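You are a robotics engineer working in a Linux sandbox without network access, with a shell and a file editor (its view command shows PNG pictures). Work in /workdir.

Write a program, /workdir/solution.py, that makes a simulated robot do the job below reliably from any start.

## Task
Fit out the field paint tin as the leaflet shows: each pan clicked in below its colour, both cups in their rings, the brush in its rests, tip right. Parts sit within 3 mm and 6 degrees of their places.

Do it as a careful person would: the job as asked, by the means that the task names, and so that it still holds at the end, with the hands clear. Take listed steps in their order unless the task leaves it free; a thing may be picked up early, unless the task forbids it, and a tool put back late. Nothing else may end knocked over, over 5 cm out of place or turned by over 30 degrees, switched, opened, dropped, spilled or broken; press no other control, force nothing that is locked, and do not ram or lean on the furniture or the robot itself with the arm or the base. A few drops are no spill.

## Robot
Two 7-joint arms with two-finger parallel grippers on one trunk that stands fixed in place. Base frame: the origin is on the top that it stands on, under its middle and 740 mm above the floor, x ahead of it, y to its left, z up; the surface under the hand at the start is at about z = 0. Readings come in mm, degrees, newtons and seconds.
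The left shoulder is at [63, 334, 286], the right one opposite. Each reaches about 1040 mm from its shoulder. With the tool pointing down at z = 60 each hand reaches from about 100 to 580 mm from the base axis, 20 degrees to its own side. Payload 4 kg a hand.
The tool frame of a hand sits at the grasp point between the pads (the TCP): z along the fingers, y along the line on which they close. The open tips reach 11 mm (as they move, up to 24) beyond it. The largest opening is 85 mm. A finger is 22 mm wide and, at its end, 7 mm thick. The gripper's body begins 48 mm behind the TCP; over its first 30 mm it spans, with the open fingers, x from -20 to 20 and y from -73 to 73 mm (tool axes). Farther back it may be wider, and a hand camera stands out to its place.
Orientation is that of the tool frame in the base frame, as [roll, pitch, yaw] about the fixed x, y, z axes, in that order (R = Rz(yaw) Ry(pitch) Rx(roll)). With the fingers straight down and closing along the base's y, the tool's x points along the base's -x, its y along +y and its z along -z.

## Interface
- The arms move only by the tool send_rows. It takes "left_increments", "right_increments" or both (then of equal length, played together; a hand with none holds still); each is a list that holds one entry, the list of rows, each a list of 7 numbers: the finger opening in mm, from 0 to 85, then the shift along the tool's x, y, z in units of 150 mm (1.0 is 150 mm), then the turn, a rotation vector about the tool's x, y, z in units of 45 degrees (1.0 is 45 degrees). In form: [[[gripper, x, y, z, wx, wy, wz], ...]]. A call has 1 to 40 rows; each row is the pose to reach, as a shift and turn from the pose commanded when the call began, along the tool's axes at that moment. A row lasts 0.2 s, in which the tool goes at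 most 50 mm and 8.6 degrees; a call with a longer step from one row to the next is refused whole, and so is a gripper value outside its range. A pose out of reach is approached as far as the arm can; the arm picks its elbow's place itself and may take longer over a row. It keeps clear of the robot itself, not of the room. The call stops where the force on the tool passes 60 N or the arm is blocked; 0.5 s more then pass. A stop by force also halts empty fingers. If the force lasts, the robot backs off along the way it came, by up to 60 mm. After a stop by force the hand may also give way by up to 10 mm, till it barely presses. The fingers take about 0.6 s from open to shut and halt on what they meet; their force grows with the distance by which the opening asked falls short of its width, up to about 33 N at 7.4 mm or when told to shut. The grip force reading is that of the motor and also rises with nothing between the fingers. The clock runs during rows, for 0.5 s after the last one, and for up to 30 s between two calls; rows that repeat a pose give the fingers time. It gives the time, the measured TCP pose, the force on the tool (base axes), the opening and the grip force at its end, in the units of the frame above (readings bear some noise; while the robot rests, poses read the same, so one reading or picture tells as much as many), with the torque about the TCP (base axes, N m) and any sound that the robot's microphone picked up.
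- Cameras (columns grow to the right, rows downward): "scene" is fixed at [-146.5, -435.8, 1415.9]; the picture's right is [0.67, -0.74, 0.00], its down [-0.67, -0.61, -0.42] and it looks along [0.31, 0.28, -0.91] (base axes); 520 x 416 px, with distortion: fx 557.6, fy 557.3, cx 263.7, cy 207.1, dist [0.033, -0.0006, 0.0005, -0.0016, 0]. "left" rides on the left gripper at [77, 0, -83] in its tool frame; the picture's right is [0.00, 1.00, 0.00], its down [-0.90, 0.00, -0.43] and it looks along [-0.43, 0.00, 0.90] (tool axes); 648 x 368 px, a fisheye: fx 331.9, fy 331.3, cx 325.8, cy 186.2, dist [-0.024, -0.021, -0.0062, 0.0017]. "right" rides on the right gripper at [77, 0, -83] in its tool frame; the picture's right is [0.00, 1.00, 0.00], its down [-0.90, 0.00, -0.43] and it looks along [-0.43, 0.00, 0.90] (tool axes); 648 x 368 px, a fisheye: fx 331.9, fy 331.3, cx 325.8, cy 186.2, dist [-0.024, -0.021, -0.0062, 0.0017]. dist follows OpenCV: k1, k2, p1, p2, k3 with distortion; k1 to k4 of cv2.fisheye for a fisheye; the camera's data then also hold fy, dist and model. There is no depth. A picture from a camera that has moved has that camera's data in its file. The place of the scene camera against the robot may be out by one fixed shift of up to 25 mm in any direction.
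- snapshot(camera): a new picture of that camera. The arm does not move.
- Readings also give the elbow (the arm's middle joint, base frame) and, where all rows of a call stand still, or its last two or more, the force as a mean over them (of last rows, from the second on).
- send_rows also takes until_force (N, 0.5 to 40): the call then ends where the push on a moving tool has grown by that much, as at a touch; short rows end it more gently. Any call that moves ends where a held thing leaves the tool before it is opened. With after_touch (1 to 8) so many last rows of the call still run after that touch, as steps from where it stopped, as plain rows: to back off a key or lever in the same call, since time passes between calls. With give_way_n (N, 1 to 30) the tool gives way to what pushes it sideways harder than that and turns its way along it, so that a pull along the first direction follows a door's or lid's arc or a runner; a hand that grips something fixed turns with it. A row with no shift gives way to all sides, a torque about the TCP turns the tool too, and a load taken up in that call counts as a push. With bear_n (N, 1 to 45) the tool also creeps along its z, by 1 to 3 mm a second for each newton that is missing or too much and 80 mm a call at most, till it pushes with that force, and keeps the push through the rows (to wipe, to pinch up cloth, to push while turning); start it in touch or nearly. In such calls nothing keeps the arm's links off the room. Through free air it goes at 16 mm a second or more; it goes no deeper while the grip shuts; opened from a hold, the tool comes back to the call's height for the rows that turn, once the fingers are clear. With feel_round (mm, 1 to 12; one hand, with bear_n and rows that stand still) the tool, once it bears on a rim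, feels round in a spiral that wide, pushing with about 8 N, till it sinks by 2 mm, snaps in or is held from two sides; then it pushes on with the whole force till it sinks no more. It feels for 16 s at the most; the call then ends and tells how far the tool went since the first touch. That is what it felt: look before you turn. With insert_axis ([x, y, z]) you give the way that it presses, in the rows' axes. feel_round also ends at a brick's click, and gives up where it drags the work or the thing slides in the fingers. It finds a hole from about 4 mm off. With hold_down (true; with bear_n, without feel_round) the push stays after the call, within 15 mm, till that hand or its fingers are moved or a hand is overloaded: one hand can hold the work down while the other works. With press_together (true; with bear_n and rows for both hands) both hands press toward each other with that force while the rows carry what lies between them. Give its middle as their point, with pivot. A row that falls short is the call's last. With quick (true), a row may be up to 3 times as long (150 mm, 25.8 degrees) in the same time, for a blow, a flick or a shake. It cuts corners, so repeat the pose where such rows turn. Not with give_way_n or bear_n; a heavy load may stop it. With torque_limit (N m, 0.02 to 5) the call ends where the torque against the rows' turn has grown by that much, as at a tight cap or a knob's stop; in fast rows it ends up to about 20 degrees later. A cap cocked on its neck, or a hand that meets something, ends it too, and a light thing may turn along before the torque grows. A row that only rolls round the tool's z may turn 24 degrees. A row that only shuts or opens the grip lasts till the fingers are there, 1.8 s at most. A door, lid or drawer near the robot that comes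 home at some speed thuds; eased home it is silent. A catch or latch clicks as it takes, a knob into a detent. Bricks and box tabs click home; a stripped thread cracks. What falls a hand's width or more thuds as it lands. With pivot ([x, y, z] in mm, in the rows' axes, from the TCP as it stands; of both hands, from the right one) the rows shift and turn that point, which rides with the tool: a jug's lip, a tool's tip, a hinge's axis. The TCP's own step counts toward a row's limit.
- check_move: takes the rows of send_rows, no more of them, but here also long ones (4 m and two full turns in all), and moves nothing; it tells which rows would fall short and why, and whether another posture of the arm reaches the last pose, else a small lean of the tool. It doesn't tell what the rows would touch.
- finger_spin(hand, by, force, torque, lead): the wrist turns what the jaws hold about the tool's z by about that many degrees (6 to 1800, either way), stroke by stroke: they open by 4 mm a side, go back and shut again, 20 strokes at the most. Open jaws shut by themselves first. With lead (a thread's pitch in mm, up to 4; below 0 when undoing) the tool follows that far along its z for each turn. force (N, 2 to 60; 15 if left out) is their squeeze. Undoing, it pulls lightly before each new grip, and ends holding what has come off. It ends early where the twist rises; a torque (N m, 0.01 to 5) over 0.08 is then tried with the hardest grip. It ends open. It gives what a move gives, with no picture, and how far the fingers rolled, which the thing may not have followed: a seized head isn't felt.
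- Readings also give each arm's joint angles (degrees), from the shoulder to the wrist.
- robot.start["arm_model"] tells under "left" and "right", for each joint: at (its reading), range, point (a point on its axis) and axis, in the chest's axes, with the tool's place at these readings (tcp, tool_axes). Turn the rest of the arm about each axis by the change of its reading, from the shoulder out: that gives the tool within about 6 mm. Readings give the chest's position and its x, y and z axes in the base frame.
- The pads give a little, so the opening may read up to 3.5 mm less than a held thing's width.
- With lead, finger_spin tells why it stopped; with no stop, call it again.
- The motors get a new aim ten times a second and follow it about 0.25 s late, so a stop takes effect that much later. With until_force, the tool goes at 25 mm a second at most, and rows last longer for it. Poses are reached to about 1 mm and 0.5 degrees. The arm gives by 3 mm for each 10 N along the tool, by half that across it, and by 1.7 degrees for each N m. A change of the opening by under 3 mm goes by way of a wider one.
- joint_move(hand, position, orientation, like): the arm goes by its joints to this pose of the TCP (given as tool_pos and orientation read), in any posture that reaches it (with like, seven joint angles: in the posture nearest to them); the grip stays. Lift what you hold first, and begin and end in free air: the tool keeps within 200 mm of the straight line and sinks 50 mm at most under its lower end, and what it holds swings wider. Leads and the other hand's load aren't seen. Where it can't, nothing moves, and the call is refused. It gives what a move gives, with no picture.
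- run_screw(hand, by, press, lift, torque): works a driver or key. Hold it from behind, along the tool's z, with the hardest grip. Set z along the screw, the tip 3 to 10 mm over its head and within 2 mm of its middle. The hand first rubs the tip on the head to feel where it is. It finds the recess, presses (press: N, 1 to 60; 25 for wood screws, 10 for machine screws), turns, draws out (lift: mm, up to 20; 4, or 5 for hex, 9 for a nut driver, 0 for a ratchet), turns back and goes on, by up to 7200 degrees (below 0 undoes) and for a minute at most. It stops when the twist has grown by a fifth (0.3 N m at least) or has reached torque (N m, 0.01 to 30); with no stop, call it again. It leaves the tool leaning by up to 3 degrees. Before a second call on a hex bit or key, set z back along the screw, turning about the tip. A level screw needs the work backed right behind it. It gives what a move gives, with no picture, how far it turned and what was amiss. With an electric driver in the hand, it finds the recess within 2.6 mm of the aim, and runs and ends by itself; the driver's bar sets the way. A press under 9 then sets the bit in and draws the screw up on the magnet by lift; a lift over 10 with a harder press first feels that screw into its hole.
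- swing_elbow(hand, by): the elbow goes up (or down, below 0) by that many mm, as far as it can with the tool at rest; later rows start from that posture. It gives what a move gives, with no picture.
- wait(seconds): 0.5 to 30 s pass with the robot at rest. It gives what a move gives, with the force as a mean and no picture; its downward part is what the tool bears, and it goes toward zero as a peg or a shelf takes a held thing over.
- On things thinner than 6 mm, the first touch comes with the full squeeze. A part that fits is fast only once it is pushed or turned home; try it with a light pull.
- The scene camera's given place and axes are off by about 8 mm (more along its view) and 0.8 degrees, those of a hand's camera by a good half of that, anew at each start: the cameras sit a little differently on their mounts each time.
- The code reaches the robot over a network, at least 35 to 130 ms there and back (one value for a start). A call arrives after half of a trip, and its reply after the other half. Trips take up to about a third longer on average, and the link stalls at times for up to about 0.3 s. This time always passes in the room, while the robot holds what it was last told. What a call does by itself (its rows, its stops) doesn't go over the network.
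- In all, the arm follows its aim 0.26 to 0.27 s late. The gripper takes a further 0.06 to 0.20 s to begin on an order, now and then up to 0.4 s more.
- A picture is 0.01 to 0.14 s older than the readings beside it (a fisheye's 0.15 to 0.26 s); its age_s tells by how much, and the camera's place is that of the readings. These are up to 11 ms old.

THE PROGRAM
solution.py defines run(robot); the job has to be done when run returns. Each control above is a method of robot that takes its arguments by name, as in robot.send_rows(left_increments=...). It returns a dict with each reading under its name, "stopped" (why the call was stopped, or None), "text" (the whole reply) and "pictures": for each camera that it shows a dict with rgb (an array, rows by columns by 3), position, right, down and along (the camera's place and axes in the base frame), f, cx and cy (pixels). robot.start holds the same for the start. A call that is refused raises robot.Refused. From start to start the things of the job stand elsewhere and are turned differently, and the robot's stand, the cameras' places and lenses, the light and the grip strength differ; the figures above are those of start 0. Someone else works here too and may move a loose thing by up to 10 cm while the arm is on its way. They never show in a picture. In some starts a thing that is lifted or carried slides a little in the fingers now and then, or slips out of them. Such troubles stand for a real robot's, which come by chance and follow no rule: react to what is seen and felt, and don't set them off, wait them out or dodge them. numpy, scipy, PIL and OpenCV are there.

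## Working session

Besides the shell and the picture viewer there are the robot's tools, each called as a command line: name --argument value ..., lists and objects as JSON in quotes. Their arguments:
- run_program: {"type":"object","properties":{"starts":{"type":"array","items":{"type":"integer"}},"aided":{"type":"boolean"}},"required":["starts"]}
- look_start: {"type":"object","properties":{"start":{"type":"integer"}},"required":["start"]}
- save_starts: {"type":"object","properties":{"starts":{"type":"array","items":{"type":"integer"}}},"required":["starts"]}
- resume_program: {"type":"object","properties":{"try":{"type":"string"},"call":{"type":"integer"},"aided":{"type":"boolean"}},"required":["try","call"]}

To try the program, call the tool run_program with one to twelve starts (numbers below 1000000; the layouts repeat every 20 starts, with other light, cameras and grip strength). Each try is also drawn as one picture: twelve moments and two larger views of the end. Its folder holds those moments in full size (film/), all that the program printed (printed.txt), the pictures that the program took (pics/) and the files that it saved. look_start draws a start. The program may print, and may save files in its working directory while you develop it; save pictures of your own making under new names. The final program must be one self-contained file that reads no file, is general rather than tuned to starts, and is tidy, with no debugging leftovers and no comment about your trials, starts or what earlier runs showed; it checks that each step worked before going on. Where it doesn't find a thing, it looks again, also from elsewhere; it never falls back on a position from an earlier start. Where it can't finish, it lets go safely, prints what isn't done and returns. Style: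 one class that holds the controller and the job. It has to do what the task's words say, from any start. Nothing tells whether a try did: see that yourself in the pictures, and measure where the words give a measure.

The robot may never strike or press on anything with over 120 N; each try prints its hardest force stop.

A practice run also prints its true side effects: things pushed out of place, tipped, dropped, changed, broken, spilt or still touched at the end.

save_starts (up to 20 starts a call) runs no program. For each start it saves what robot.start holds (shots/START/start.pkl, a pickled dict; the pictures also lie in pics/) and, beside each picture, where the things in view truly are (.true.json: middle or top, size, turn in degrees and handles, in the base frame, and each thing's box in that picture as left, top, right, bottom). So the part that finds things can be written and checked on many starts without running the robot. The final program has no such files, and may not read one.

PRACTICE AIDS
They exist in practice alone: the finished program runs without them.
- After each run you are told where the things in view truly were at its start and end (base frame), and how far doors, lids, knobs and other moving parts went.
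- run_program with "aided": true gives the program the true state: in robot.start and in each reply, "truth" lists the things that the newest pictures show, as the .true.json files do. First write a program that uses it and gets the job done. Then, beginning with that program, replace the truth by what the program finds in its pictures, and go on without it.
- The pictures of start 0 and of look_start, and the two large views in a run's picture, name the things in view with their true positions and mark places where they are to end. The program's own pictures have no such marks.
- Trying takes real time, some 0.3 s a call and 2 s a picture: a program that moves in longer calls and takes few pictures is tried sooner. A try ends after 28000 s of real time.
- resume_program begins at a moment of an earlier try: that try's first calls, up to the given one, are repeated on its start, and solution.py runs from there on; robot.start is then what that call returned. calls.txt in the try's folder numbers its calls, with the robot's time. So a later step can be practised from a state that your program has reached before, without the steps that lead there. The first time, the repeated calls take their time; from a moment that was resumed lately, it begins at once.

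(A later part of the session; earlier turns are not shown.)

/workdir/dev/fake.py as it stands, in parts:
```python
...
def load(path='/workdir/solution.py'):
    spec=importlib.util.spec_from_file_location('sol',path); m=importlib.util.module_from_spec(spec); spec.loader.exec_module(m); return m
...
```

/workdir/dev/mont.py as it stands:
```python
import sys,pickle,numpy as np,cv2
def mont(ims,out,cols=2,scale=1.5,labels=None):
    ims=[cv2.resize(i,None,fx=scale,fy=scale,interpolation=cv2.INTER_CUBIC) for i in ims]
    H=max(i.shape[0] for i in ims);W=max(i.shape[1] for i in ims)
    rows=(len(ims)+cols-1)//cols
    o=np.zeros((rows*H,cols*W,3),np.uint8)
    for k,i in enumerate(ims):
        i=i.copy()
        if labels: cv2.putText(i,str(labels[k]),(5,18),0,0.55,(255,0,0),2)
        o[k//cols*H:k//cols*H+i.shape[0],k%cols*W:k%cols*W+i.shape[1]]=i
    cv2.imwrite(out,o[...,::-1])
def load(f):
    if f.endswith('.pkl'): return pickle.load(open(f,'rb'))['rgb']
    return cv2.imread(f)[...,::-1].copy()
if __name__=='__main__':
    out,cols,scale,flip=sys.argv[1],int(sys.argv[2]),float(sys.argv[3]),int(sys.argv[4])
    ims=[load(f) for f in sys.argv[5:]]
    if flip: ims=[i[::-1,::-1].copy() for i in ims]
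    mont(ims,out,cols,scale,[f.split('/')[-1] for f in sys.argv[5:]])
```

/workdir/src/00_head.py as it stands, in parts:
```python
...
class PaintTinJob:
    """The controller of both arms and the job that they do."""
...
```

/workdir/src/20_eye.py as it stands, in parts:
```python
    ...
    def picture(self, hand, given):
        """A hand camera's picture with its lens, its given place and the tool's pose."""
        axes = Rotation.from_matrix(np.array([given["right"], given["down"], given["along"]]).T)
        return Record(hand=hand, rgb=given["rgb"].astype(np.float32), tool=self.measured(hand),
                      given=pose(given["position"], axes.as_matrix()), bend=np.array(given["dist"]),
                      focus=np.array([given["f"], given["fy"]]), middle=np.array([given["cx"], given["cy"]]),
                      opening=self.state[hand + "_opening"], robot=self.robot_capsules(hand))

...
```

run_program --starts '[102,107,113,114,119,108]' --aided true

```text
start 102: the program ran to its end; ended at 160 s after 78 calls; force stops 0; side effects: none; picture: runs/007_start102/film.png
truly, at the start (base frame, mm): water cup middle [416.0, 97.0, 35.0], turned -111.0 degrees; water cup middle [410.0, -350.0, 35.0], turned -90.0 degrees; pocket brush middle [299.0, -305.0, 30.0], turned -90.0 degrees; yellow paint pan middle [200.0, 205.0, 25.0], turned 88.0 degrees; orange paint pan middle [183.0, -339.0, 25.0], turned 66.0 degrees; red paint pan middle [148.0, 259.0, 25.0], turned 35.0 degrees; pink paint pan middle [340.0, 230.0, 25.0], turned -98.0 degrees; purple paint pan middle [330.0, -380.0, 25.0], turned -86.0 degrees; blue paint pan middle [356.0, 123.0, 25.0], turned -140.0 degrees; teal paint pan middle [99.0, 136.0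, 7.0], turned 180.0 degrees; green paint pan middle [260.0, -380.0, 25.0], turned -82.0 degrees; brown paint pan middle [260.0, 160.0, 25.0], turned -93.0 degrees; field paint tin lid middle [373.0, -80.0, 28.0], turned to -0.0 degrees (shut 180.0, open 0.0); drawing board middle [295.0, -80.0, 15.0], turned -90.0 degrees; field paint tin middle [255.0, -80.0, 26.0], turned -90.0 degrees; paint tin leaflet middle [580.0, 220.0, 133.0], turned -90.0 degrees
truly, at the end (base frame, mm): water cup middle [416.0, 97.0, 35.0], turned -111.0 degrees; water cup middle [410.0, -350.0, 35.0], turned -90.0 degrees; pocket brush middle [299.0, -305.0, 30.0], turned -90.0 degrees; yellow paint pan middle [200.0, 205.0, 25.0], turned 88.0 degrees; orange paint pan middle [183.0, -339.0, 25.0], turned 66.0 degrees; red paint pan middle [148.0, 259.0, 25.0], turned 35.0 degrees; pink paint pan middle [340.0, 230.0, 25.0], turned -98.0 degrees; purple paint pan middle [330.0, -380.0, 25.0], turned -86.0 degrees; blue paint pan middle [356.0, 123.0, 25.0], turned -140.0 degrees; teal paint pan middle [99.0, 136.0, 7.0], turned 180.0 degrees; green paint pan middle [260.0, -380.0, 25.0], turned -82.0 degrees; brown paint pan middle [260.0, 160.0, 25.0], turned -93.0 degrees; paint tin leaflet middle [580.0, 220.0, 133.0], turned -90.0 degrees; blue painting shirt middle [583.0, -551.0, 38.0]; washing basket middle [577.0, -540.0, 30.0], turned -90.0 degrees; yellow painting shirt middle [572.0, -239.0, 38.0]
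truly, parts that move: field paint tin lid turns from 180 (shut) to 0 (open) degrees: -0 at the start, -0 to -0 on the way, -0 at the end
right True [-1.760e+01  7.800e+00  6.000e-01  1.136e+02 -1.000e-01  5.860e+01
  6.340e+01]
left True [  3.9   6.4  -4.4 115.2   0.5  58.4  36.5]
cal right True 24.5 [318. -80. 171.] [ 62.  12.  -1. 130.  43.  34. -98.]
cal right True 28.7 [324. -34. 100.] [  72.   45.    2.   96.   30.   70. -148.]
cal right True 32.7 [318. -80.  91.] [  64.   25.    1.  136.   71.   23. -130.]
cal right True 39.2 [353. -80.  99.] [ 38.  30.  -0. 111.  -4.  43. -35.]
cal right True 44.6 [351. -83.  91.] [ 42.  30.  -1. 113.   6.  40.  42.]
cal right True 52.3 [ 351. -128.   80.] [-18.  39. -25. 135. -74.  25. 160.]
survey right True 56.4 [ 163. -186.  147.] [ 17.  10.  -3. 140. -25.  49. 150.]
survey right True 61.7 [ 187. -383.  134.] [-62.  40. -50. 125.  18.  69. 146.]
survey right True 65.6 [ 209. -438.  147.] [-70.  11.  -0. 139. -25.  50. 150.]
survey right True 68.6 [ 339. -378.  147.] [-39.  14.  -2. 134. -38.  42. 128.]
brush right True 71.6 [ 299. -338.   82.] [-30.  26.   1. 137. -39.  37. 156.]
cal left True 85.3 [318. -80. 171.] [ 73.  27.   1. 104.  34.  46. -95.]
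cal left True 89.3 [ 324. -126.  100.] [  76.   62.    2.   56.   25.   92. -140.]
cal left True 110.6 [291. -80.  66.] [  94.   52.    1.  114.   77.   56. -162.]
cal left True 118.8 [353. -80.  99.] [ 52.  41.  -0.  88.  -4.  54. -49.]
cal left True 124.4 [351. -77.  91.] [55. 42. -2. 88.  5. 55. 30.]
cal left True 132.4 [351. -32.  80.] [  30.   37.    1.  128. -101.   36.  158.]
survey left True 136.6 [151.  38. 147.] [ 49.  11.   0. 139. -49.  32. 114.]
survey left True 140.2 [158. 206. 147.] [ 18.   9.   3. 142. -24.  50. 154.]
survey left True 142.5 [253. 266. 147.] [ -0.  18.   1. 128. -15.  58. 161.]
survey left True 145.3 [371. 218. 147.] [ -1.  24.  -0. 116. -26.  56. 138.]
close teal paint pan left True 148.4 [132. 136.  49.] [ 25.  36. -24. 137.  -9.  27. 141.]
close teal paint pan left True 151.6 [110. 117.  56.] [ 54.  29. -25. 138.  20.  27. 144.]
close teal paint pan left True 154.1 [128. 119.  49.] [ 38.  38. -25. 128.   4.  39. 145.]

start 107: the program ran to its end; ended at 160 s after 96 calls; force stops 0; side effects: none; picture: runs/007_start107/film.png
truly, at the start (base frame, mm): water cup middle [382.0, 51.0, 35.0], turned 99.0 degrees; water cup middle [410.0, -400.0, 35.0], turned -90.0 degrees; pocket brush middle [299.0, -355.0, 30.0], turned -90.0 degrees; yellow paint pan middle [219.0, 233.0, 25.0], turned -146.0 degrees; orange paint pan middle [101.0, -426.0, 11.0], turned -17.0 degrees; red paint pan middle [104.0, 184.0, 11.0], turned 40.0 degrees; pink paint pan middle [340.0, 180.0, 25.0], turned -98.0 degrees; purple paint pan middle [330.0, -430.0, 25.0], turned -86.0 degrees; blue paint pan middle [330.0, 110.0, 25.0], turned -90.0 degrees; teal paint pan middle [118.0, 72.0, 11.0], turned 11.0 degrees; green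 paint pan middle [260.0, -430.0, 25.0], turned -82.0 degrees; brown paint pan middle [260.0, 110.0, 25.0], turned -93.0 degrees; field paint tin lid middle [373.0, -130.0, 28.0], turned to -0.0 degrees (shut 180.0, open 0.0); field paint tin middle [255.0, -130.0, 26.0], turned -90.0 degrees; drawing board middle [295.0, -130.0, 15.0], turned -90.0 degrees; paint tin leaflet middle [580.0, 170.0, 133.0], turned -90.0 degrees
truly, at the end (base frame, mm): water cup middle [382.0, 51.0, 35.0], turned 99.0 degrees; water cup middle [410.0, -400.0, 35.0], turned -90.0 degrees; pocket brush middle [299.0, -355.0, 30.0], turned -90.0 degrees; yellow paint pan middle [219.0, 233.0, 25.0], turned -146.0 degrees; red paint pan middle [104.0, 184.0, 11.0], turned 40.0 degrees; pink paint pan middle [423.0, 187.0, 25.0], turned -95.0 degrees; purple paint pan middle [330.0, -430.0, 25.0], turned -86.0 degrees; blue paint pan middle [330.0, 110.0, 25.0], turned -90.0 degrees; teal paint pan middle [118.0, 72.0, 11.0], turned 11.0 degrees; green paint pan middle [260.0, -430.0, 25.0], turned -82.0 degrees; brown paint pan middle [260.0, 110.0, 25.0], turned -93.0 degrees; paint tin leaflet middle [580.0, 170.0, 133.0], turned -90.0 degrees; yellow painting shirt middle [572.0, -289.0, 38.0]; washing basket middle [577.0, -300.0, 30.0], turned -90.0 degrees; blue painting shirt middle [583.0, -601.0, 38.0]; washing basket middle [577.0, -590.0, 30.0], turned -90.0 degrees
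truly, parts that move: field paint tin lid turns from 180 (shut) to 0 (open) degrees: -0 at the start, -0 to -0 on the way, -0 at the end
 right True 21.7 [ 318. -130.  171.] [ 55.   7.  -2. 136.  45.  31. -96.]
cal right True 26.3 [324. -84. 100.] [  69.   42.    0.  105.   34.   65. -152.]
cal right True 29.9 [ 319. -121.   91.] [  60.   24.   -1.  136.   64.   28. -136.]
cal right True 37.0 [ 353. -130.   99.] [ 31.  27.  -1. 116.  -4.  41. -29.]
cal right True 42.6 [ 351. -133.   91.] [ 37.  27.  -0. 119.   7.  37.  47.]
cal right True 50.5 [ 351. -178.   80.] [-29.  39. -26. 135. -60.  28. 155.]
survey right True 55.0 [ 168. -220.  147.] [  1.  15. -27. 134.  -6.  54. 155.]
survey right True 60.8 [ 163. -457.  134.] [-90.  42. -50. 120.  18.  72. 146.]
survey right True 64.8 [ 209. -488.  147.] [-74.  15.  -0. 132. -23.  53. 150.]
survey right True 67.8 [ 339. -428.  147.] [-46.  17.  -1. 129. -34.  46. 132.]
close orange paint pan right True 72.0 [ 101. -459.   53.] [-100.   35.  -26.  140.   15.   34.  151.]
close orange paint pan right True 73.8 [ 101. -459.   53.] [-100.   35.  -26.  140.   15.   34.  151.]
close orange paint pan right True 76.5 [  79. -463.   43.] [-123.   47.  -25.  131.    7.   44.  153.]
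brush right True 82.0 [ 299. -388.   82.] [-40.  28.  -2. 132. -30.  40. 155.]
cal left True 95.8 [ 318. -130.  171.] [ 75.  32.   1.  94.  31.  50. -93.]
cal left True 99.6 [ 334. -159.  111.] [  71.   56.    2.   58.   18.   83. -135.]
cal left True 104.1 [ 291. -130.   66.] [  93.   54.    0.  104.   73.   59. -153.]
cal left True 111.8 [ 353. -130.   99.] [ 55.  45.   0.  78.  -4.  60. -53.]
cal left True 117.6 [ 351. -127.   91.] [58. 46. -1. 78.  4. 60. 29.]
cal left True 125.5 [351. -82.  80.] [  37.   38.    1.  123. -103.   33.  152.]
survey left True 130.0 [151. -12. 147.] [ 55.  15.   0. 132. -48.  31. 107.]
survey left True 133.7 [158. 156. 147.] [ 25.  11.  -2. 139. -28.  48. 145.]
survey left True 136.3 [253. 216. 147.] [  9.  18.   0. 127. -19.  56. 155.]
survey left True 139.1 [371. 168. 147.] [  9.  25.   3. 115. -30.  54. 134.]
close red paint pan left True 142.4 [137. 184.  53.] [ 15.  35. -27. 142.  -1.  26. 141.]
close red paint pan left True 144.3 [137. 184.  53.] [ 15.  35. -27. 142.  -1.  26. 141.]
close red paint pan left True 146.1 [137. 184.  53.] [ 15.  35. -27. 142.  -1.  26. 141.]
close teal paint pan left True 149.2 [151.  72.  53.] [ 46.  35.  -4. 126. -27.  39. 155.]
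close teal paint pan left True 151.9 [139.  72.  60.] [ 63.  26.   1. 134. -23.  26. 139.]
close teal paint pan left True 154.4 [137.  83.  60.] [ 59.  24.  -1. 141. -34.  17. 122.]

start 113: the program ran to its end; ended at 167 s after 87 calls; force stops 0; side effects: none; picture: runs/007_start113/film.png
truly, at the start (base frame, mm): water cup middle [461.0, 69.0, 35.0], turned -117.0 degrees; water cup middle [460.0, -400.0, 35.0], turned -90.0 degrees; pocket brush middle [349.0, -355.0, 30.0], turned -90.0 degrees; yellow paint pan middle [320.0, 180.0, 25.0], turned -83.0 degrees; orange paint pan middle [154.0, -468.0, 7.0], turned 6.0 degrees; red paint pan middle [219.0, 161.0, 25.0], turned -159.0 degrees; pink paint pan middle [390.0, 180.0, 25.0], turned -98.0 degrees; purple paint pan middle [380.0, -430.0, 25.0], turned -86.0 degrees; blue paint pan middle [398.0, 63.0, 25.0], turned -72.0 degrees; teal paint pan middle [158.0, 71.0, 7.0], turned 22.0 degrees; green paint pan middle [226.0, -491.0, 25.0], turned -131.0 degrees; brown paint pan middle [344.0, 81.0, 25.0], turned -105.0 degrees; field paint tin lid middle [423.0, -130.0, 28.0], turned to -0.0 degrees (shut 180.0, open 0.0); field paint tin middle [305.0, -130.0, 26.0], turned -90.0 degrees; drawing board middle [345.0, -130.0, 15.0], turned -90.0 degrees; paint tin leaflet middle [630.0, 170.0, 133.0], turned -90.0 degrees
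truly, at the end (base frame, mm): water cup middle [461.0, 69.0, 35.0], turned -117.0 degrees; water cup middle [460.0, -400.0, 35.0], turned -90.0 degrees; pocket brush middle [349.0, -355.0, 30.0], turned -90.0 degrees; yellow paint pan middle [320.0, 180.0, 25.0], turned -83.0 degrees; orange paint pan middle [154.0, -468.0, 7.0], turned 6.0 degrees; red paint pan middle [219.0, 161.0, 25.0], turned -159.0 degrees; pink paint pan middle [390.0, 180.0, 25.0], turned -98.0 degrees; purple paint pan middle [380.0, -430.0, 25.0], turned -86.0 degrees; blue paint pan middle [398.0, 63.0, 25.0], turned -72.0 degrees; teal paint pan middle [158.0, 71.0, 7.0], turned 22.0 degrees; green paint pan middle [226.0, -491.0, 25.0], turned -131.0 degrees; brown paint pan middle [344.0, 81.0, 25.0], turned -105.0 degrees; paint tin leaflet middle [630.0, 170.0, 133.0], turned -90.0 degrees; yellow painting shirt middle [621.0, -289.0, 38.0]; washing basket middle [627.0, -300.0, 30.0], turned -90.0 degrees; field paint tin lid middle [423.0, -130.0, 28.0], turned to -0.0 degrees (shut 180.0, open 0.0)
truly, parts that move: field paint tin lid turns from 180 (shut) to 0 (open) degrees: -0 at the start, -0 to -0 on the way, -0 at the end
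right True [-17.5   7.9   1.  113.5  -0.4  58.8  63.8]
left True [ 1.070e+01  6.300e+00  2.700e+00  1.152e+02 -1.000e-01  5.870e+01
  3.700e+01]
cal right True 20.1 [ 368. -130.  171.] [ 46.  10.  -2. 132.  44.  28. -85.]
cal right True 24.8 [374. -84. 100.] [  63.   43.    1.  101.   36.   65. -147.]
cal right True 29.2 [ 368. -130.   91.] [  48.   24.   -1.  138.   88.   19. -133.]
cal right True 36.2 [ 403. -130.   99.] [ 27.  31.  -1. 109.  -3.  45. -26.]
cal right True 41.8 [ 401. -133.   91.] [ 33.  31.  -0. 111.   7.  41.  51.]
cal right True 48.6 [ 401. -178.   80.] [-10.  38.  -2. 126. -64.  43. 156.]
survey right True 52.6 [ 213. -236.  147.] [  4.  14.  -2. 134. -17.  54. 156.]
survey right True 57.5 [ 196. -428.  147.] [-67.  19. -24. 129.  -0.  58. 162.]
survey right True 60.2 [ 275. -493.  147.] [-55.  23.  -1. 118. -16.  60. 155.]
survey right True 64.2 [ 405. -433.  147.] [-36.  28.  -2. 108. -23.  60. 139.]
close orange paint pan right True 68.4 [ 154. -501.   49.] [-92.  38. -26. 130.  10.  39. 149.]
close orange paint pan right True 71.9 [ 165. -487.   56.] [-94.  35. -50. 142.  46.  34. 124.]
close orange paint pan right True 77.2 [ 132. -505.   39.] [-113.   48.  -26.  125.   -0.   46.  150.]
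brush right True 82.0 [ 332. -384.   82.] [-40.  26.  -2. 139. -52.  31. 148.]
cal left True 95.0 [ 368. -130.  171.] [ 70.  34.   2.  91.  30.  49. -87.]
cal left True 98.7 [ 363. -168.  100.] [  77.   63.    3.   53.   32.   87. -128.]
cal left True 102.6 [ 341. -130.   66.] [  87.   54.    1.  104.   78.   56. -153.]
cal left True 110.2 [ 403. -130.   99.] [ 51.  49.  -0.  71.  -4.  64. -49.]
cal left True 116.0 [ 401. -127.   91.] [54. 50. -2. 71.  4. 64. 33.]
cal left True 123.1 [401. -82.  80.] [ 31.  41.  -2. 115. -89.  32. 140.]
survey left True 127.0 [201. -12. 147.] [ 48.  18.   0. 128. -45.  35. 110.]
survey left True 130.6 [208. 156. 147.] [ 25.  15.   3. 132. -26.  52. 148.]
survey left True 133.0 [303. 216. 147.] [  6.  23.  -2. 118. -16.  60. 153.]
survey left True 135.8 [421. 168. 147.] [  7.  30.   1. 106. -27.  58. 131.]
close teal paint pan left True 146.7 [150.  71.  60.] [ 66.  26.   1. 136. -14.  22. -52.]
close teal paint pan left True 153.0 [158.  63.  60.] [  69.   24.    2.  140.  -13.   12. -145.]
close teal paint pan left True 163.8 [162.  78.  60.] [ 70.  26.  -2. 134.  11.  23.  38.]

start 114: the program ran to its end; ended at 164 s after 89 calls; force stops 0; side effects: none; picture: runs/007_start114/film.png
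truly, at the start (base frame, mm): water cup middle [448.0, 23.0, 35.0], turned -92.0 degrees; water cup middle [410.0, -450.0, 35.0], turned -90.0 degrees; pocket brush middle [299.0, -405.0, 30.0], turned -90.0 degrees; yellow paint pan middle [270.0, 130.0, 25.0], turned -83.0 degrees; orange paint pan middle [149.0, -535.0, 25.0], turned 134.0 degrees; red paint pan middle [120.0, 74.0, 17.0], turned -91.0 degrees; pink paint pan middle [340.0, 130.0, 25.0], turned -98.0 degrees; purple paint pan middle [330.0, -480.0, 25.0], turned -86.0 degrees; blue paint pan middle [330.0, 60.0, 25.0], turned -90.0 degrees; teal paint pan middle [113.0, -28.0, 11.0], turned 159.0 degrees; green paint pan middle [208.0, -472.0, 25.0], turned 86.0 degrees; brown paint pan middle [260.0, 60.0, 25.0], turned -93.0 degrees; field paint tin lid middle [373.0, -180.0, 28.0], turned to -0.0 degrees (shut 180.0, open 0.0); paint tin leaflet middle [580.0, 120.0, 133.0], turned -90.0 degrees; field paint tin middle [255.0, -180.0, 26.0], turned -90.0 degrees; drawing board middle [295.0, -180.0, 15.0], turned -90.0 degrees
truly, at the end (base frame, mm): water cup middle [448.0, 23.0, 35.0], turned -92.0 degrees; water cup middle [410.0, -450.0, 35.0], turned -90.0 degrees; pocket brush middle [299.0, -405.0, 30.0], turned -90.0 degrees; yellow paint pan middle [270.0, 130.0, 25.0], turned -83.0 degrees; orange paint pan middle [149.0, -535.0, 25.0], turned 134.0 degrees; red paint pan middle [120.0, 74.0, 17.0], turned -91.0 degrees; pink paint pan middle [340.0, 130.0, 25.0], turned -98.0 degrees; purple paint pan middle [330.0, -480.0, 25.0], turned -86.0 degrees; blue paint pan middle [330.0, 60.0, 25.0], turned -90.0 degrees; teal paint pan middle [113.0, -28.0, 11.0], turned 159.0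 degrees; green paint pan middle [208.0, -472.0, 25.0], turned 86.0 degrees; brown paint pan middle [260.0, 60.0, 25.0], turned -93.0 degrees; yellow painting shirt middle [572.0, -339.0, 38.0]; paint tin leaflet middle [580.0, 120.0, 133.0], turned -90.0 degrees; washing basket middle [577.0, -350.0, 30.0], turned -90.0 degrees; field paint tin lid middle [373.0, -180.0, 28.0], turned to -0.0 degrees (shut 180.0, open 0.0)
truly, parts that move: field paint tin lid turns from 180 (shut) to 0 (open) degrees: -0 at the start, -0 to -0 on the way, -0 at the end
right True [-16.7   7.8   1.6 113.4  -0.4  58.9  63.5]
left True [  2.9   6.5  -5.7 115.1   0.8  58.6  36. ]
cal right True 21.0 [ 318. -180.  171.] [ 32.   2. -18. 142.  48.  27. -91.]
cal right True 25.9 [ 324. -134.  100.] [  66.   38.    1.  115.   37.   59. -154.]
cal right True 32.9 [ 335. -180.   97.] [ 33.  18.  -0. 136.  18.  18. -51.]
cal right True 36.0 [ 353. -180.   99.] [ 24.  25.  -1. 121.  -3.  39. -23.]
cal right True 41.5 [ 351. -183.   91.] [ 29.  25.  -3. 124.  10.  34.  51.]
cal right True 49.0 [ 351. -228.   80.] [-37.  39. -25. 132. -47.  32. 151.]
survey right True 53.0 [ 192. -303.  134.] [-33.  30. -25. 130.  -3.  60. 159.]
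survey right True 57.5 [ 130. -483.  147.] [-96.  18. -24. 130.  -1.  57. 162.]
survey right True 60.3 [ 209. -538.  147.] [-76.  20.  -1. 124. -20.  56. 150.]
survey right True 63.2 [ 339. -478.  147.] [-52.  21.  -1. 122. -30.  50. 133.]
brush right True 65.9 [ 282. -434.   82.] [-56.  26.  -2. 138. -42.  34. 153.]
cal left True 79.5 [ 318. -180.  171.] [ 76.  38.   1.  84.  29.  55. -91.]
cal left True 82.8 [ 328. -203.  111.] [  75.   58.    2.   53.   20.   82. -124.]
cal left True 102.7 [ 291. -180.   66.] [  93.   57.    1.   93.   68.   61. -144.]
cal left True 109.7 [ 353. -180.   99.] [ 58.  50.   0.  68.  -5.  65. -56.]
cal left True 115.6 [ 351. -177.   91.] [60. 52. -2. 66.  4. 66. 26.]
cal left True 123.2 [ 351. -132.   80.] [  42.   40.    1.  117. -102.   30.  144.]
survey left True 127.8 [151. -62. 147.] [ 61.  19.   1. 125. -46.  31.  99.]
survey left True 131.5 [158. 106. 147.] [ 35.  14.  -2. 135. -32.  47. 138.]
survey left True 134.1 [253. 166. 147.] [ 16.  19.  -2. 125. -22.  55. 148.]
survey left True 136.9 [371. 118. 147.] [ 16.  26.   1. 113. -31.  53. 127.]
close red paint pan left True 139.8 [163.  74.  49.] [ 23.  48. -24. 116. -12.  49. 145.]
close red paint pan left True 143.2 [141.  74.  66.] [ 62.  25.  -0. 134. -20.  27. 136.]
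close red paint pan left True 145.9 [139.  85.  66.] [ 59.  23.  -2. 141. -31.  19. 119.]
close teal paint pan left True 148.7 [142. -11.  53.] [ 52.  35.  -4. 127. -49.  30. 141.]
close teal paint pan left True 154.8 [124. -47.  60.] [ 60.  40. -26. 107.  17.  46. 145.]
close teal paint pan left True 157.6 [130. -57.  53.] [ 60.  51. -26.  90.  12.  66. 152.]

start 119: the program ran to its end; ended at 172 s after 87 calls; force stops 0; side effects: none; picture: runs/007_start119/film.png
truly, at the start (base frame, mm): water cup middle [363.0, 108.0, 35.0], turned 50.0 degrees; water cup middle [410.0, -350.0, 35.0], turned -90.0 degrees; pocket brush middle [299.0, -305.0, 30.0], turned -90.0 degrees; yellow paint pan middle [270.0, 230.0, 25.0], turned -83.0 degrees; orange paint pan middle [177.0, -498.0, 7.0], turned 78.0 degrees; red paint pan middle [216.0, 267.0, 25.0], turned 131.0 degrees; pink paint pan middle [340.0, 230.0, 25.0], turned -98.0 degrees; purple paint pan middle [330.0, -380.0, 25.0], turned -86.0 degrees; blue paint pan middle [330.0, 160.0, 25.0], turned -90.0 degrees; teal paint pan middle [97.0, 126.0, 7.0], turned -45.0 degrees; green paint pan middle [260.0, -380.0, 25.0], turned -82.0 degrees; brown paint pan middle [260.0, 160.0, 25.0], turned -93.0 degrees; field paint tin lid middle [373.0, -80.0, 28.0], turned to -0.0 degrees (shut 180.0, open 0.0); drawing board middle [295.0, -80.0, 15.0], turned -90.0 degrees; field paint tin middle [255.0, -80.0, 26.0], turned -90.0 degrees; paint tin leaflet middle [580.0, 220.0, 133.0], turned -90.0 degrees
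truly, at the end (base frame, mm): water cup middle [363.0, 108.0, 35.0], turned 50.0 degrees; water cup middle [410.0, -350.0, 35.0], turned -90.0 degrees; pocket brush middle [299.0, -305.0, 30.0], turned -90.0 degrees; yellow paint pan middle [270.0, 230.0, 25.0], turned -83.0 degrees; orange paint pan middle [177.0, -498.0, 7.0], turned 78.0 degrees; red paint pan middle [216.0, 267.0, 25.0], turned 131.0 degrees; pink paint pan middle [340.0, 230.0, 25.0], turned -98.0 degrees; purple paint pan middle [330.0, -380.0, 25.0], turned -86.0 degrees; blue paint pan middle [330.0, 160.0, 25.0], turned -90.0 degrees; teal paint pan middle [97.0, 126.0, 7.0], turned -45.0 degrees; green paint pan middle [260.0, -380.0, 25.0], turned -82.0 degrees; brown paint pan middle [260.0, 160.0, 25.0], turned -93.0 degrees; paint tin leaflet middle [580.0, 220.0, 133.0], turned -90.0 degrees; blue painting shirt middle [583.0, -551.0, 38.0]; washing basket middle [577.0, -540.0, 30.0], turned -90.0 degrees; yellow painting shirt middle [571.0, -239.0, 38.0]
truly, parts that move: field paint tin lid turns from 180 (shut) to 0 (open) degrees: -0 at the start, -0 to -0 on the way, -0 at the end
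right True [-17.1   7.8   1.3 113.4  -0.4  58.9  63.6]
left True [  9.1   6.1   1.3 115.5  -0.2  58.3  37.1]
cal right True 23.8 [318. -80. 171.] [ 60.  12.  -3. 130.  43.  34. -98.]
cal right True 28.0 [324. -34. 100.] [  72.   45.    2.   96.   30.   70. -149.]
cal right True 32.0 [318. -80.  91.] [  62.   25.   -0.  136.   72.   23. -131.]
cal right True 38.5 [353. -80.  99.] [ 37.  30.  -1. 111.  -4.  43. -36.]
cal right True 43.9 [351. -83.  91.] [ 41.  30.  -3. 113.   8.  40.  40.]
cal right True 51.6 [ 351. -128.   80.] [-18.  39. -25. 135. -74.  26. 161.]
survey right True 55.7 [ 163. -186.  147.] [ 20.  10.   1. 140. -25.  50. 150.]
survey right True 61.0 [ 187. -383.  134.] [-62.  40. -50. 125.  17.  69. 146.]
survey right True 64.9 [ 209. -438.  147.] [-70.  11.  -0. 139. -25.  50. 149.]
survey right True 67.9 [ 339. -378.  147.] [-38.  14.  -0. 134. -38.  42. 128.]
close orange paint pan right True 72.1 [ 166. -517.   56.] [-91.  28. -26. 142.  11.  20. 117.]
close orange paint pan right True 75.5 [ 188. -517.   56.] [-77.  30. -27. 136.  24.  29. 150.]
close orange paint pan right True 78.5 [ 155. -535.   39.] [-108.   49.  -25.  119.   -3.   49.  149.]
brush right True 83.7 [ 299. -338.   82.] [-30.  26.   0. 137. -38.  37. 155.]
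cal left True 97.4 [318. -80. 171.] [ 73.  28.   0. 104.  34.  46. -96.]
cal left True 101.3 [ 324. -126.  100.] [  76.   62.    2.   56.   25.   93. -140.]
cal left True 122.7 [291. -80.  66.] [  94.   52.    1.  113.   77.   57. -162.]
cal left True 130.9 [353. -80.  99.] [ 52.  41.  -0.  88.  -4.  55. -50.]
cal left True 136.5 [351. -77.  91.] [55. 42. -2. 88.  4. 54. 31.]
cal left True 144.5 [351. -32.  80.] [  30.   37.    2.  128. -101.   36.  157.]
survey left True 148.7 [151.  38. 147.] [ 48.  11.  -0. 139. -50.  32. 115.]
survey left True 152.3 [158. 206. 147.] [ 18.   9.   4. 142. -24.  50. 154.]
survey left True 154.6 [253. 266. 147.] [ -0.  18.   1. 128. -14.  58. 161.]
survey left True 157.4 [371. 218. 147.] [ -0.  24.  -0. 116. -26.  56. 138.]
close teal paint pan left True 160.5 [130. 126.  49.] [ 27.  36. -24. 136. -10.  28. 140.]
close teal paint pan left True 163.7 [108. 107.  56.] [ 55.  30. -25. 136.  19.  28. 143.]
close teal paint pan left True 166.2 [126. 109.  49.] [ 39.  38. -26. 127.   4.  39. 144.]

start 108: the program ran to its end; ended at 157 s after 76 calls; force stops 0; side effects: none; picture: runs/007_start108/film.png
truly, at the start (base frame, mm): water cup middle [426.0, 150.0, 35.0], turned -23.0 degrees; water cup middle [460.0, -300.0, 35.0], turned -90.0 degrees; pocket brush middle [349.0, -255.0, 30.0], turned -90.0 degrees; yellow paint pan middle [320.0, 280.0, 25.0], turned -83.0 degrees; orange paint pan middle [187.0, -293.0, 25.0], turned -55.0 degrees; red paint pan middle [178.0, 372.0, 11.0], turned -179.0 degrees; pink paint pan middle [390.0, 280.0, 25.0], turned -98.0 degrees; purple paint pan middle [380.0, -330.0, 25.0], turned -86.0 degrees; blue paint pan middle [380.0, 210.0, 25.0], turned -90.0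 degrees; teal paint pan middle [188.0, 234.0, 25.0], turned -108.0 degrees; green paint pan middle [251.0, -308.0, 25.0], turned -102.0 degrees; brown paint pan middle [310.0, 210.0, 25.0], turned -93.0 degrees; field paint tin lid middle [423.0, -30.0, 28.0], turned to -0.0 degrees (shut 180.0, open 0.0); field paint tin middle [305.0, -30.0, 26.0], turned -90.0 degrees; drawing board middle [345.0, -30.0, 15.0], turned -90.0 degrees; paint tin leaflet middle [630.0, 270.0, 133.0], turned -90.0 degrees
truly, at the end (base frame, mm): water cup middle [426.0, 150.0, 35.0], turned -23.0 degrees; water cup middle [460.0, -300.0, 35.0], turned -90.0 degrees; pocket brush middle [349.0, -255.0, 30.0], turned -90.0 degrees; yellow paint pan middle [320.0, 280.0, 25.0], turned -83.0 degrees; orange paint pan middle [187.0, -293.0, 25.0], turned -55.0 degrees; red paint pan middle [178.0, 372.0, 11.0], turned -179.0 degrees; pink paint pan middle [390.0, 280.0, 25.0], turned -98.0 degrees; purple paint pan middle [380.0, -330.0, 25.0], turned -86.0 degrees; blue paint pan middle [380.0, 210.0, 25.0], turned -90.0 degrees; teal paint pan middle [188.0, 234.0, 25.0], turned -108.0 degrees; green paint pan middle [251.0, -308.0, 25.0], turned -102.0 degrees; brown paint pan middle [310.0, 210.0, 25.0], turned -93.0 degrees; paint tin leaflet middle [630.0, 270.0, 133.0], turned -90.0 degrees; blue painting shirt middle [633.0, -501.0, 38.0]; washing basket middle [627.0, -490.0, 30.0], turned -90.0 degrees; field paint tin lid middle [423.0, -30.0, 28.0], turned to -0.0 degrees (shut 180.0, open 0.0)
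truly, parts that move: field paint tin lid turns from 180 (shut) to 0 (open) degrees: -0 at the start, -0 to -0 on the way, -0 at the end
right True [-16.2   7.6   2.5 113.7  -0.7  58.6  64.1]
left True [  6.1   6.2  -2.1 115.4   0.4  58.4  36.5]
cal right True 23.7 [368. -30. 171.] [ 60.  19.   0. 119.  39.  35. -90.]
cal right True 27.6 [384.  -1. 111.] [  61.   41.    2.   91.   23.   63. -132.]
cal right True 32.8 [353. -30.  80.] [  70.   36.   -3.  132.   93.   40. -161.]
cal right True 40.8 [403. -30.  99.] [ 39.  36.   0.  97.  -4.  50. -36.]
cal right True 46.5 [401. -33.  91.] [42. 37. -2. 99.  6. 48. 42.]
cal right True 53.9 [401. -78.  80.] [  7.  38.  -2. 126. -78.  39. 154.]
survey right True 57.6 [ 201. -148.  147.] [ 17.   9.  -0. 142. -39.  42. 134.]
survey right True 61.6 [ 208. -316.  147.] [-32.  16. -25. 134.  -4.  55. 160.]
survey right True 64.5 [ 275. -393.  147.] [-43.  16.  -1. 130. -23.  53. 149.]
survey right True 67.3 [ 405. -333.  147.] [-23.  24.  -2. 117. -29.  53. 131.]
brush right True 69.9 [ 349. -288.   82.] [-19.  28.  -2. 133. -43.  35. 146.]
cal left True 83.0 [368. -30. 171.] [ 64.  24.   1. 109.  35.  40. -89.]
cal left True 87.3 [374. -76. 100.] [  70.   58.    0.   66.   30.   85. -140.]
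cal left True 91.5 [353. -30.  80.] [  74.   39.   -1.  121.   80.   40. -148.]
cal left True 98.7 [403. -30.  99.] [ 44.  40.  -1.  89.  -4.  54. -42.]
cal left True 104.6 [401. -27.  91.] [48. 41. -0. 90.  5. 53. 39.]
cal left True 111.9 [401.  18.  80.] [ 17.  38.  -1. 123. -85.  37. 151.]
survey left True 115.8 [201.  88. 147.] [ 32.  12.   0. 138. -43.  38. 125.]
survey left True 119.3 [208. 256. 147.] [  1.  13.  -1. 135. -16.  54. 160.]
survey left True 122.3 [303. 316. 147.] [-28.  26. -26. 118.  -0.  62. 152.]
survey left True 125.2 [421. 268. 147.] [ -9.  30.  -2. 106. -21.  62. 140.]
close red paint pan left True 141.2 [195. 401.  53.] [  -6.   40.   51.  140.  -43.   50. -143.]
close red paint pan left True 144.4 [211. 372.  53.] [  11.   34.   27.  137.  -14.   38. -152.]
close red paint pan left True 146.2 [211. 372.  53.] [  11.   34.   27.  137.  -14.   38. -152.]
```

```bash
cd /workdir; cat > dev/rl.py <<'E'
import pickle,cv2,numpy as np,glob,sys
sys.path.insert(0,'/workdir/dev')
from fake import load,Refused
from mont import mont
np.set_printoptions(precision=2,suppress=True,linewidth=170)
def read(run):
    if isinstance(run,int): run=sorted(glob.glob(f'/workdir/runs/*_start{run}'))[-1]
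    out=[];f=open(run+'/log.pkl','rb')
    while True:
        try: n,a,r=pickle.load(f)
        except EOFError: break
        if isinstance(r,dict) and r.get('pictures'):
            for v in r['pictures'].values(): v['rgb']=cv2.imdecode(v['rgb'],1)
        out.append((n,a,r))
    return out
class Stub:
    Refused=Refused
    def __init__(s,start): s.start=start
def shots(m,run):
    """job and list of picture records with .tag and .truth"""
    L=read(run); j=m.PaintTinJob(Stub(L[0][2])); P=[]; tag='start'
    for h in ('left','right'):
        p=j.picture(h,L[0][2]['pictures'][h]); p.tag='start'; p.truth=L[0][2].get('truth'); p.call=0; P.append(p)
    k=0
    for n,a,r in L[1:]:
        if n=='note': tag=a[0]; continue
        k+=1
        if not isinstance(r,dict): continue
        if 'left_tool_pos' in r: j.state=r
        if n=='snapshot' and a['camera']!='scene':
            p=j.picture(a['camera'],r['pictures'][a['camera']]); p.tag=tag; p.truth=r.get('truth'); p.call=k; P.append(p)
    return j,P
def u8(p): return p.rgb.astype(np.uint8)
if __name__=='__main__':
    m=load(); ims=[];lab=[]
    for s in sys.argv[4:]:
        j,P=shots(m,int(s))
        for i,p in enumerate(P):
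            if sys.argv[1] in p.tag: ims.append(u8(p)); lab.append(f'{s} {i} {p.hand} {p.tag}')
    mont(ims,'/workdir/view/a.png',int(sys.argv[2]),float(sys.argv[3]),lab)
E
python3 dev/rl.py close 3 1 102 107 113; cp view/a.png view/b.png;  python3 dev/rl.py close 3 1 114 119 108
```

```text
(no output)
```

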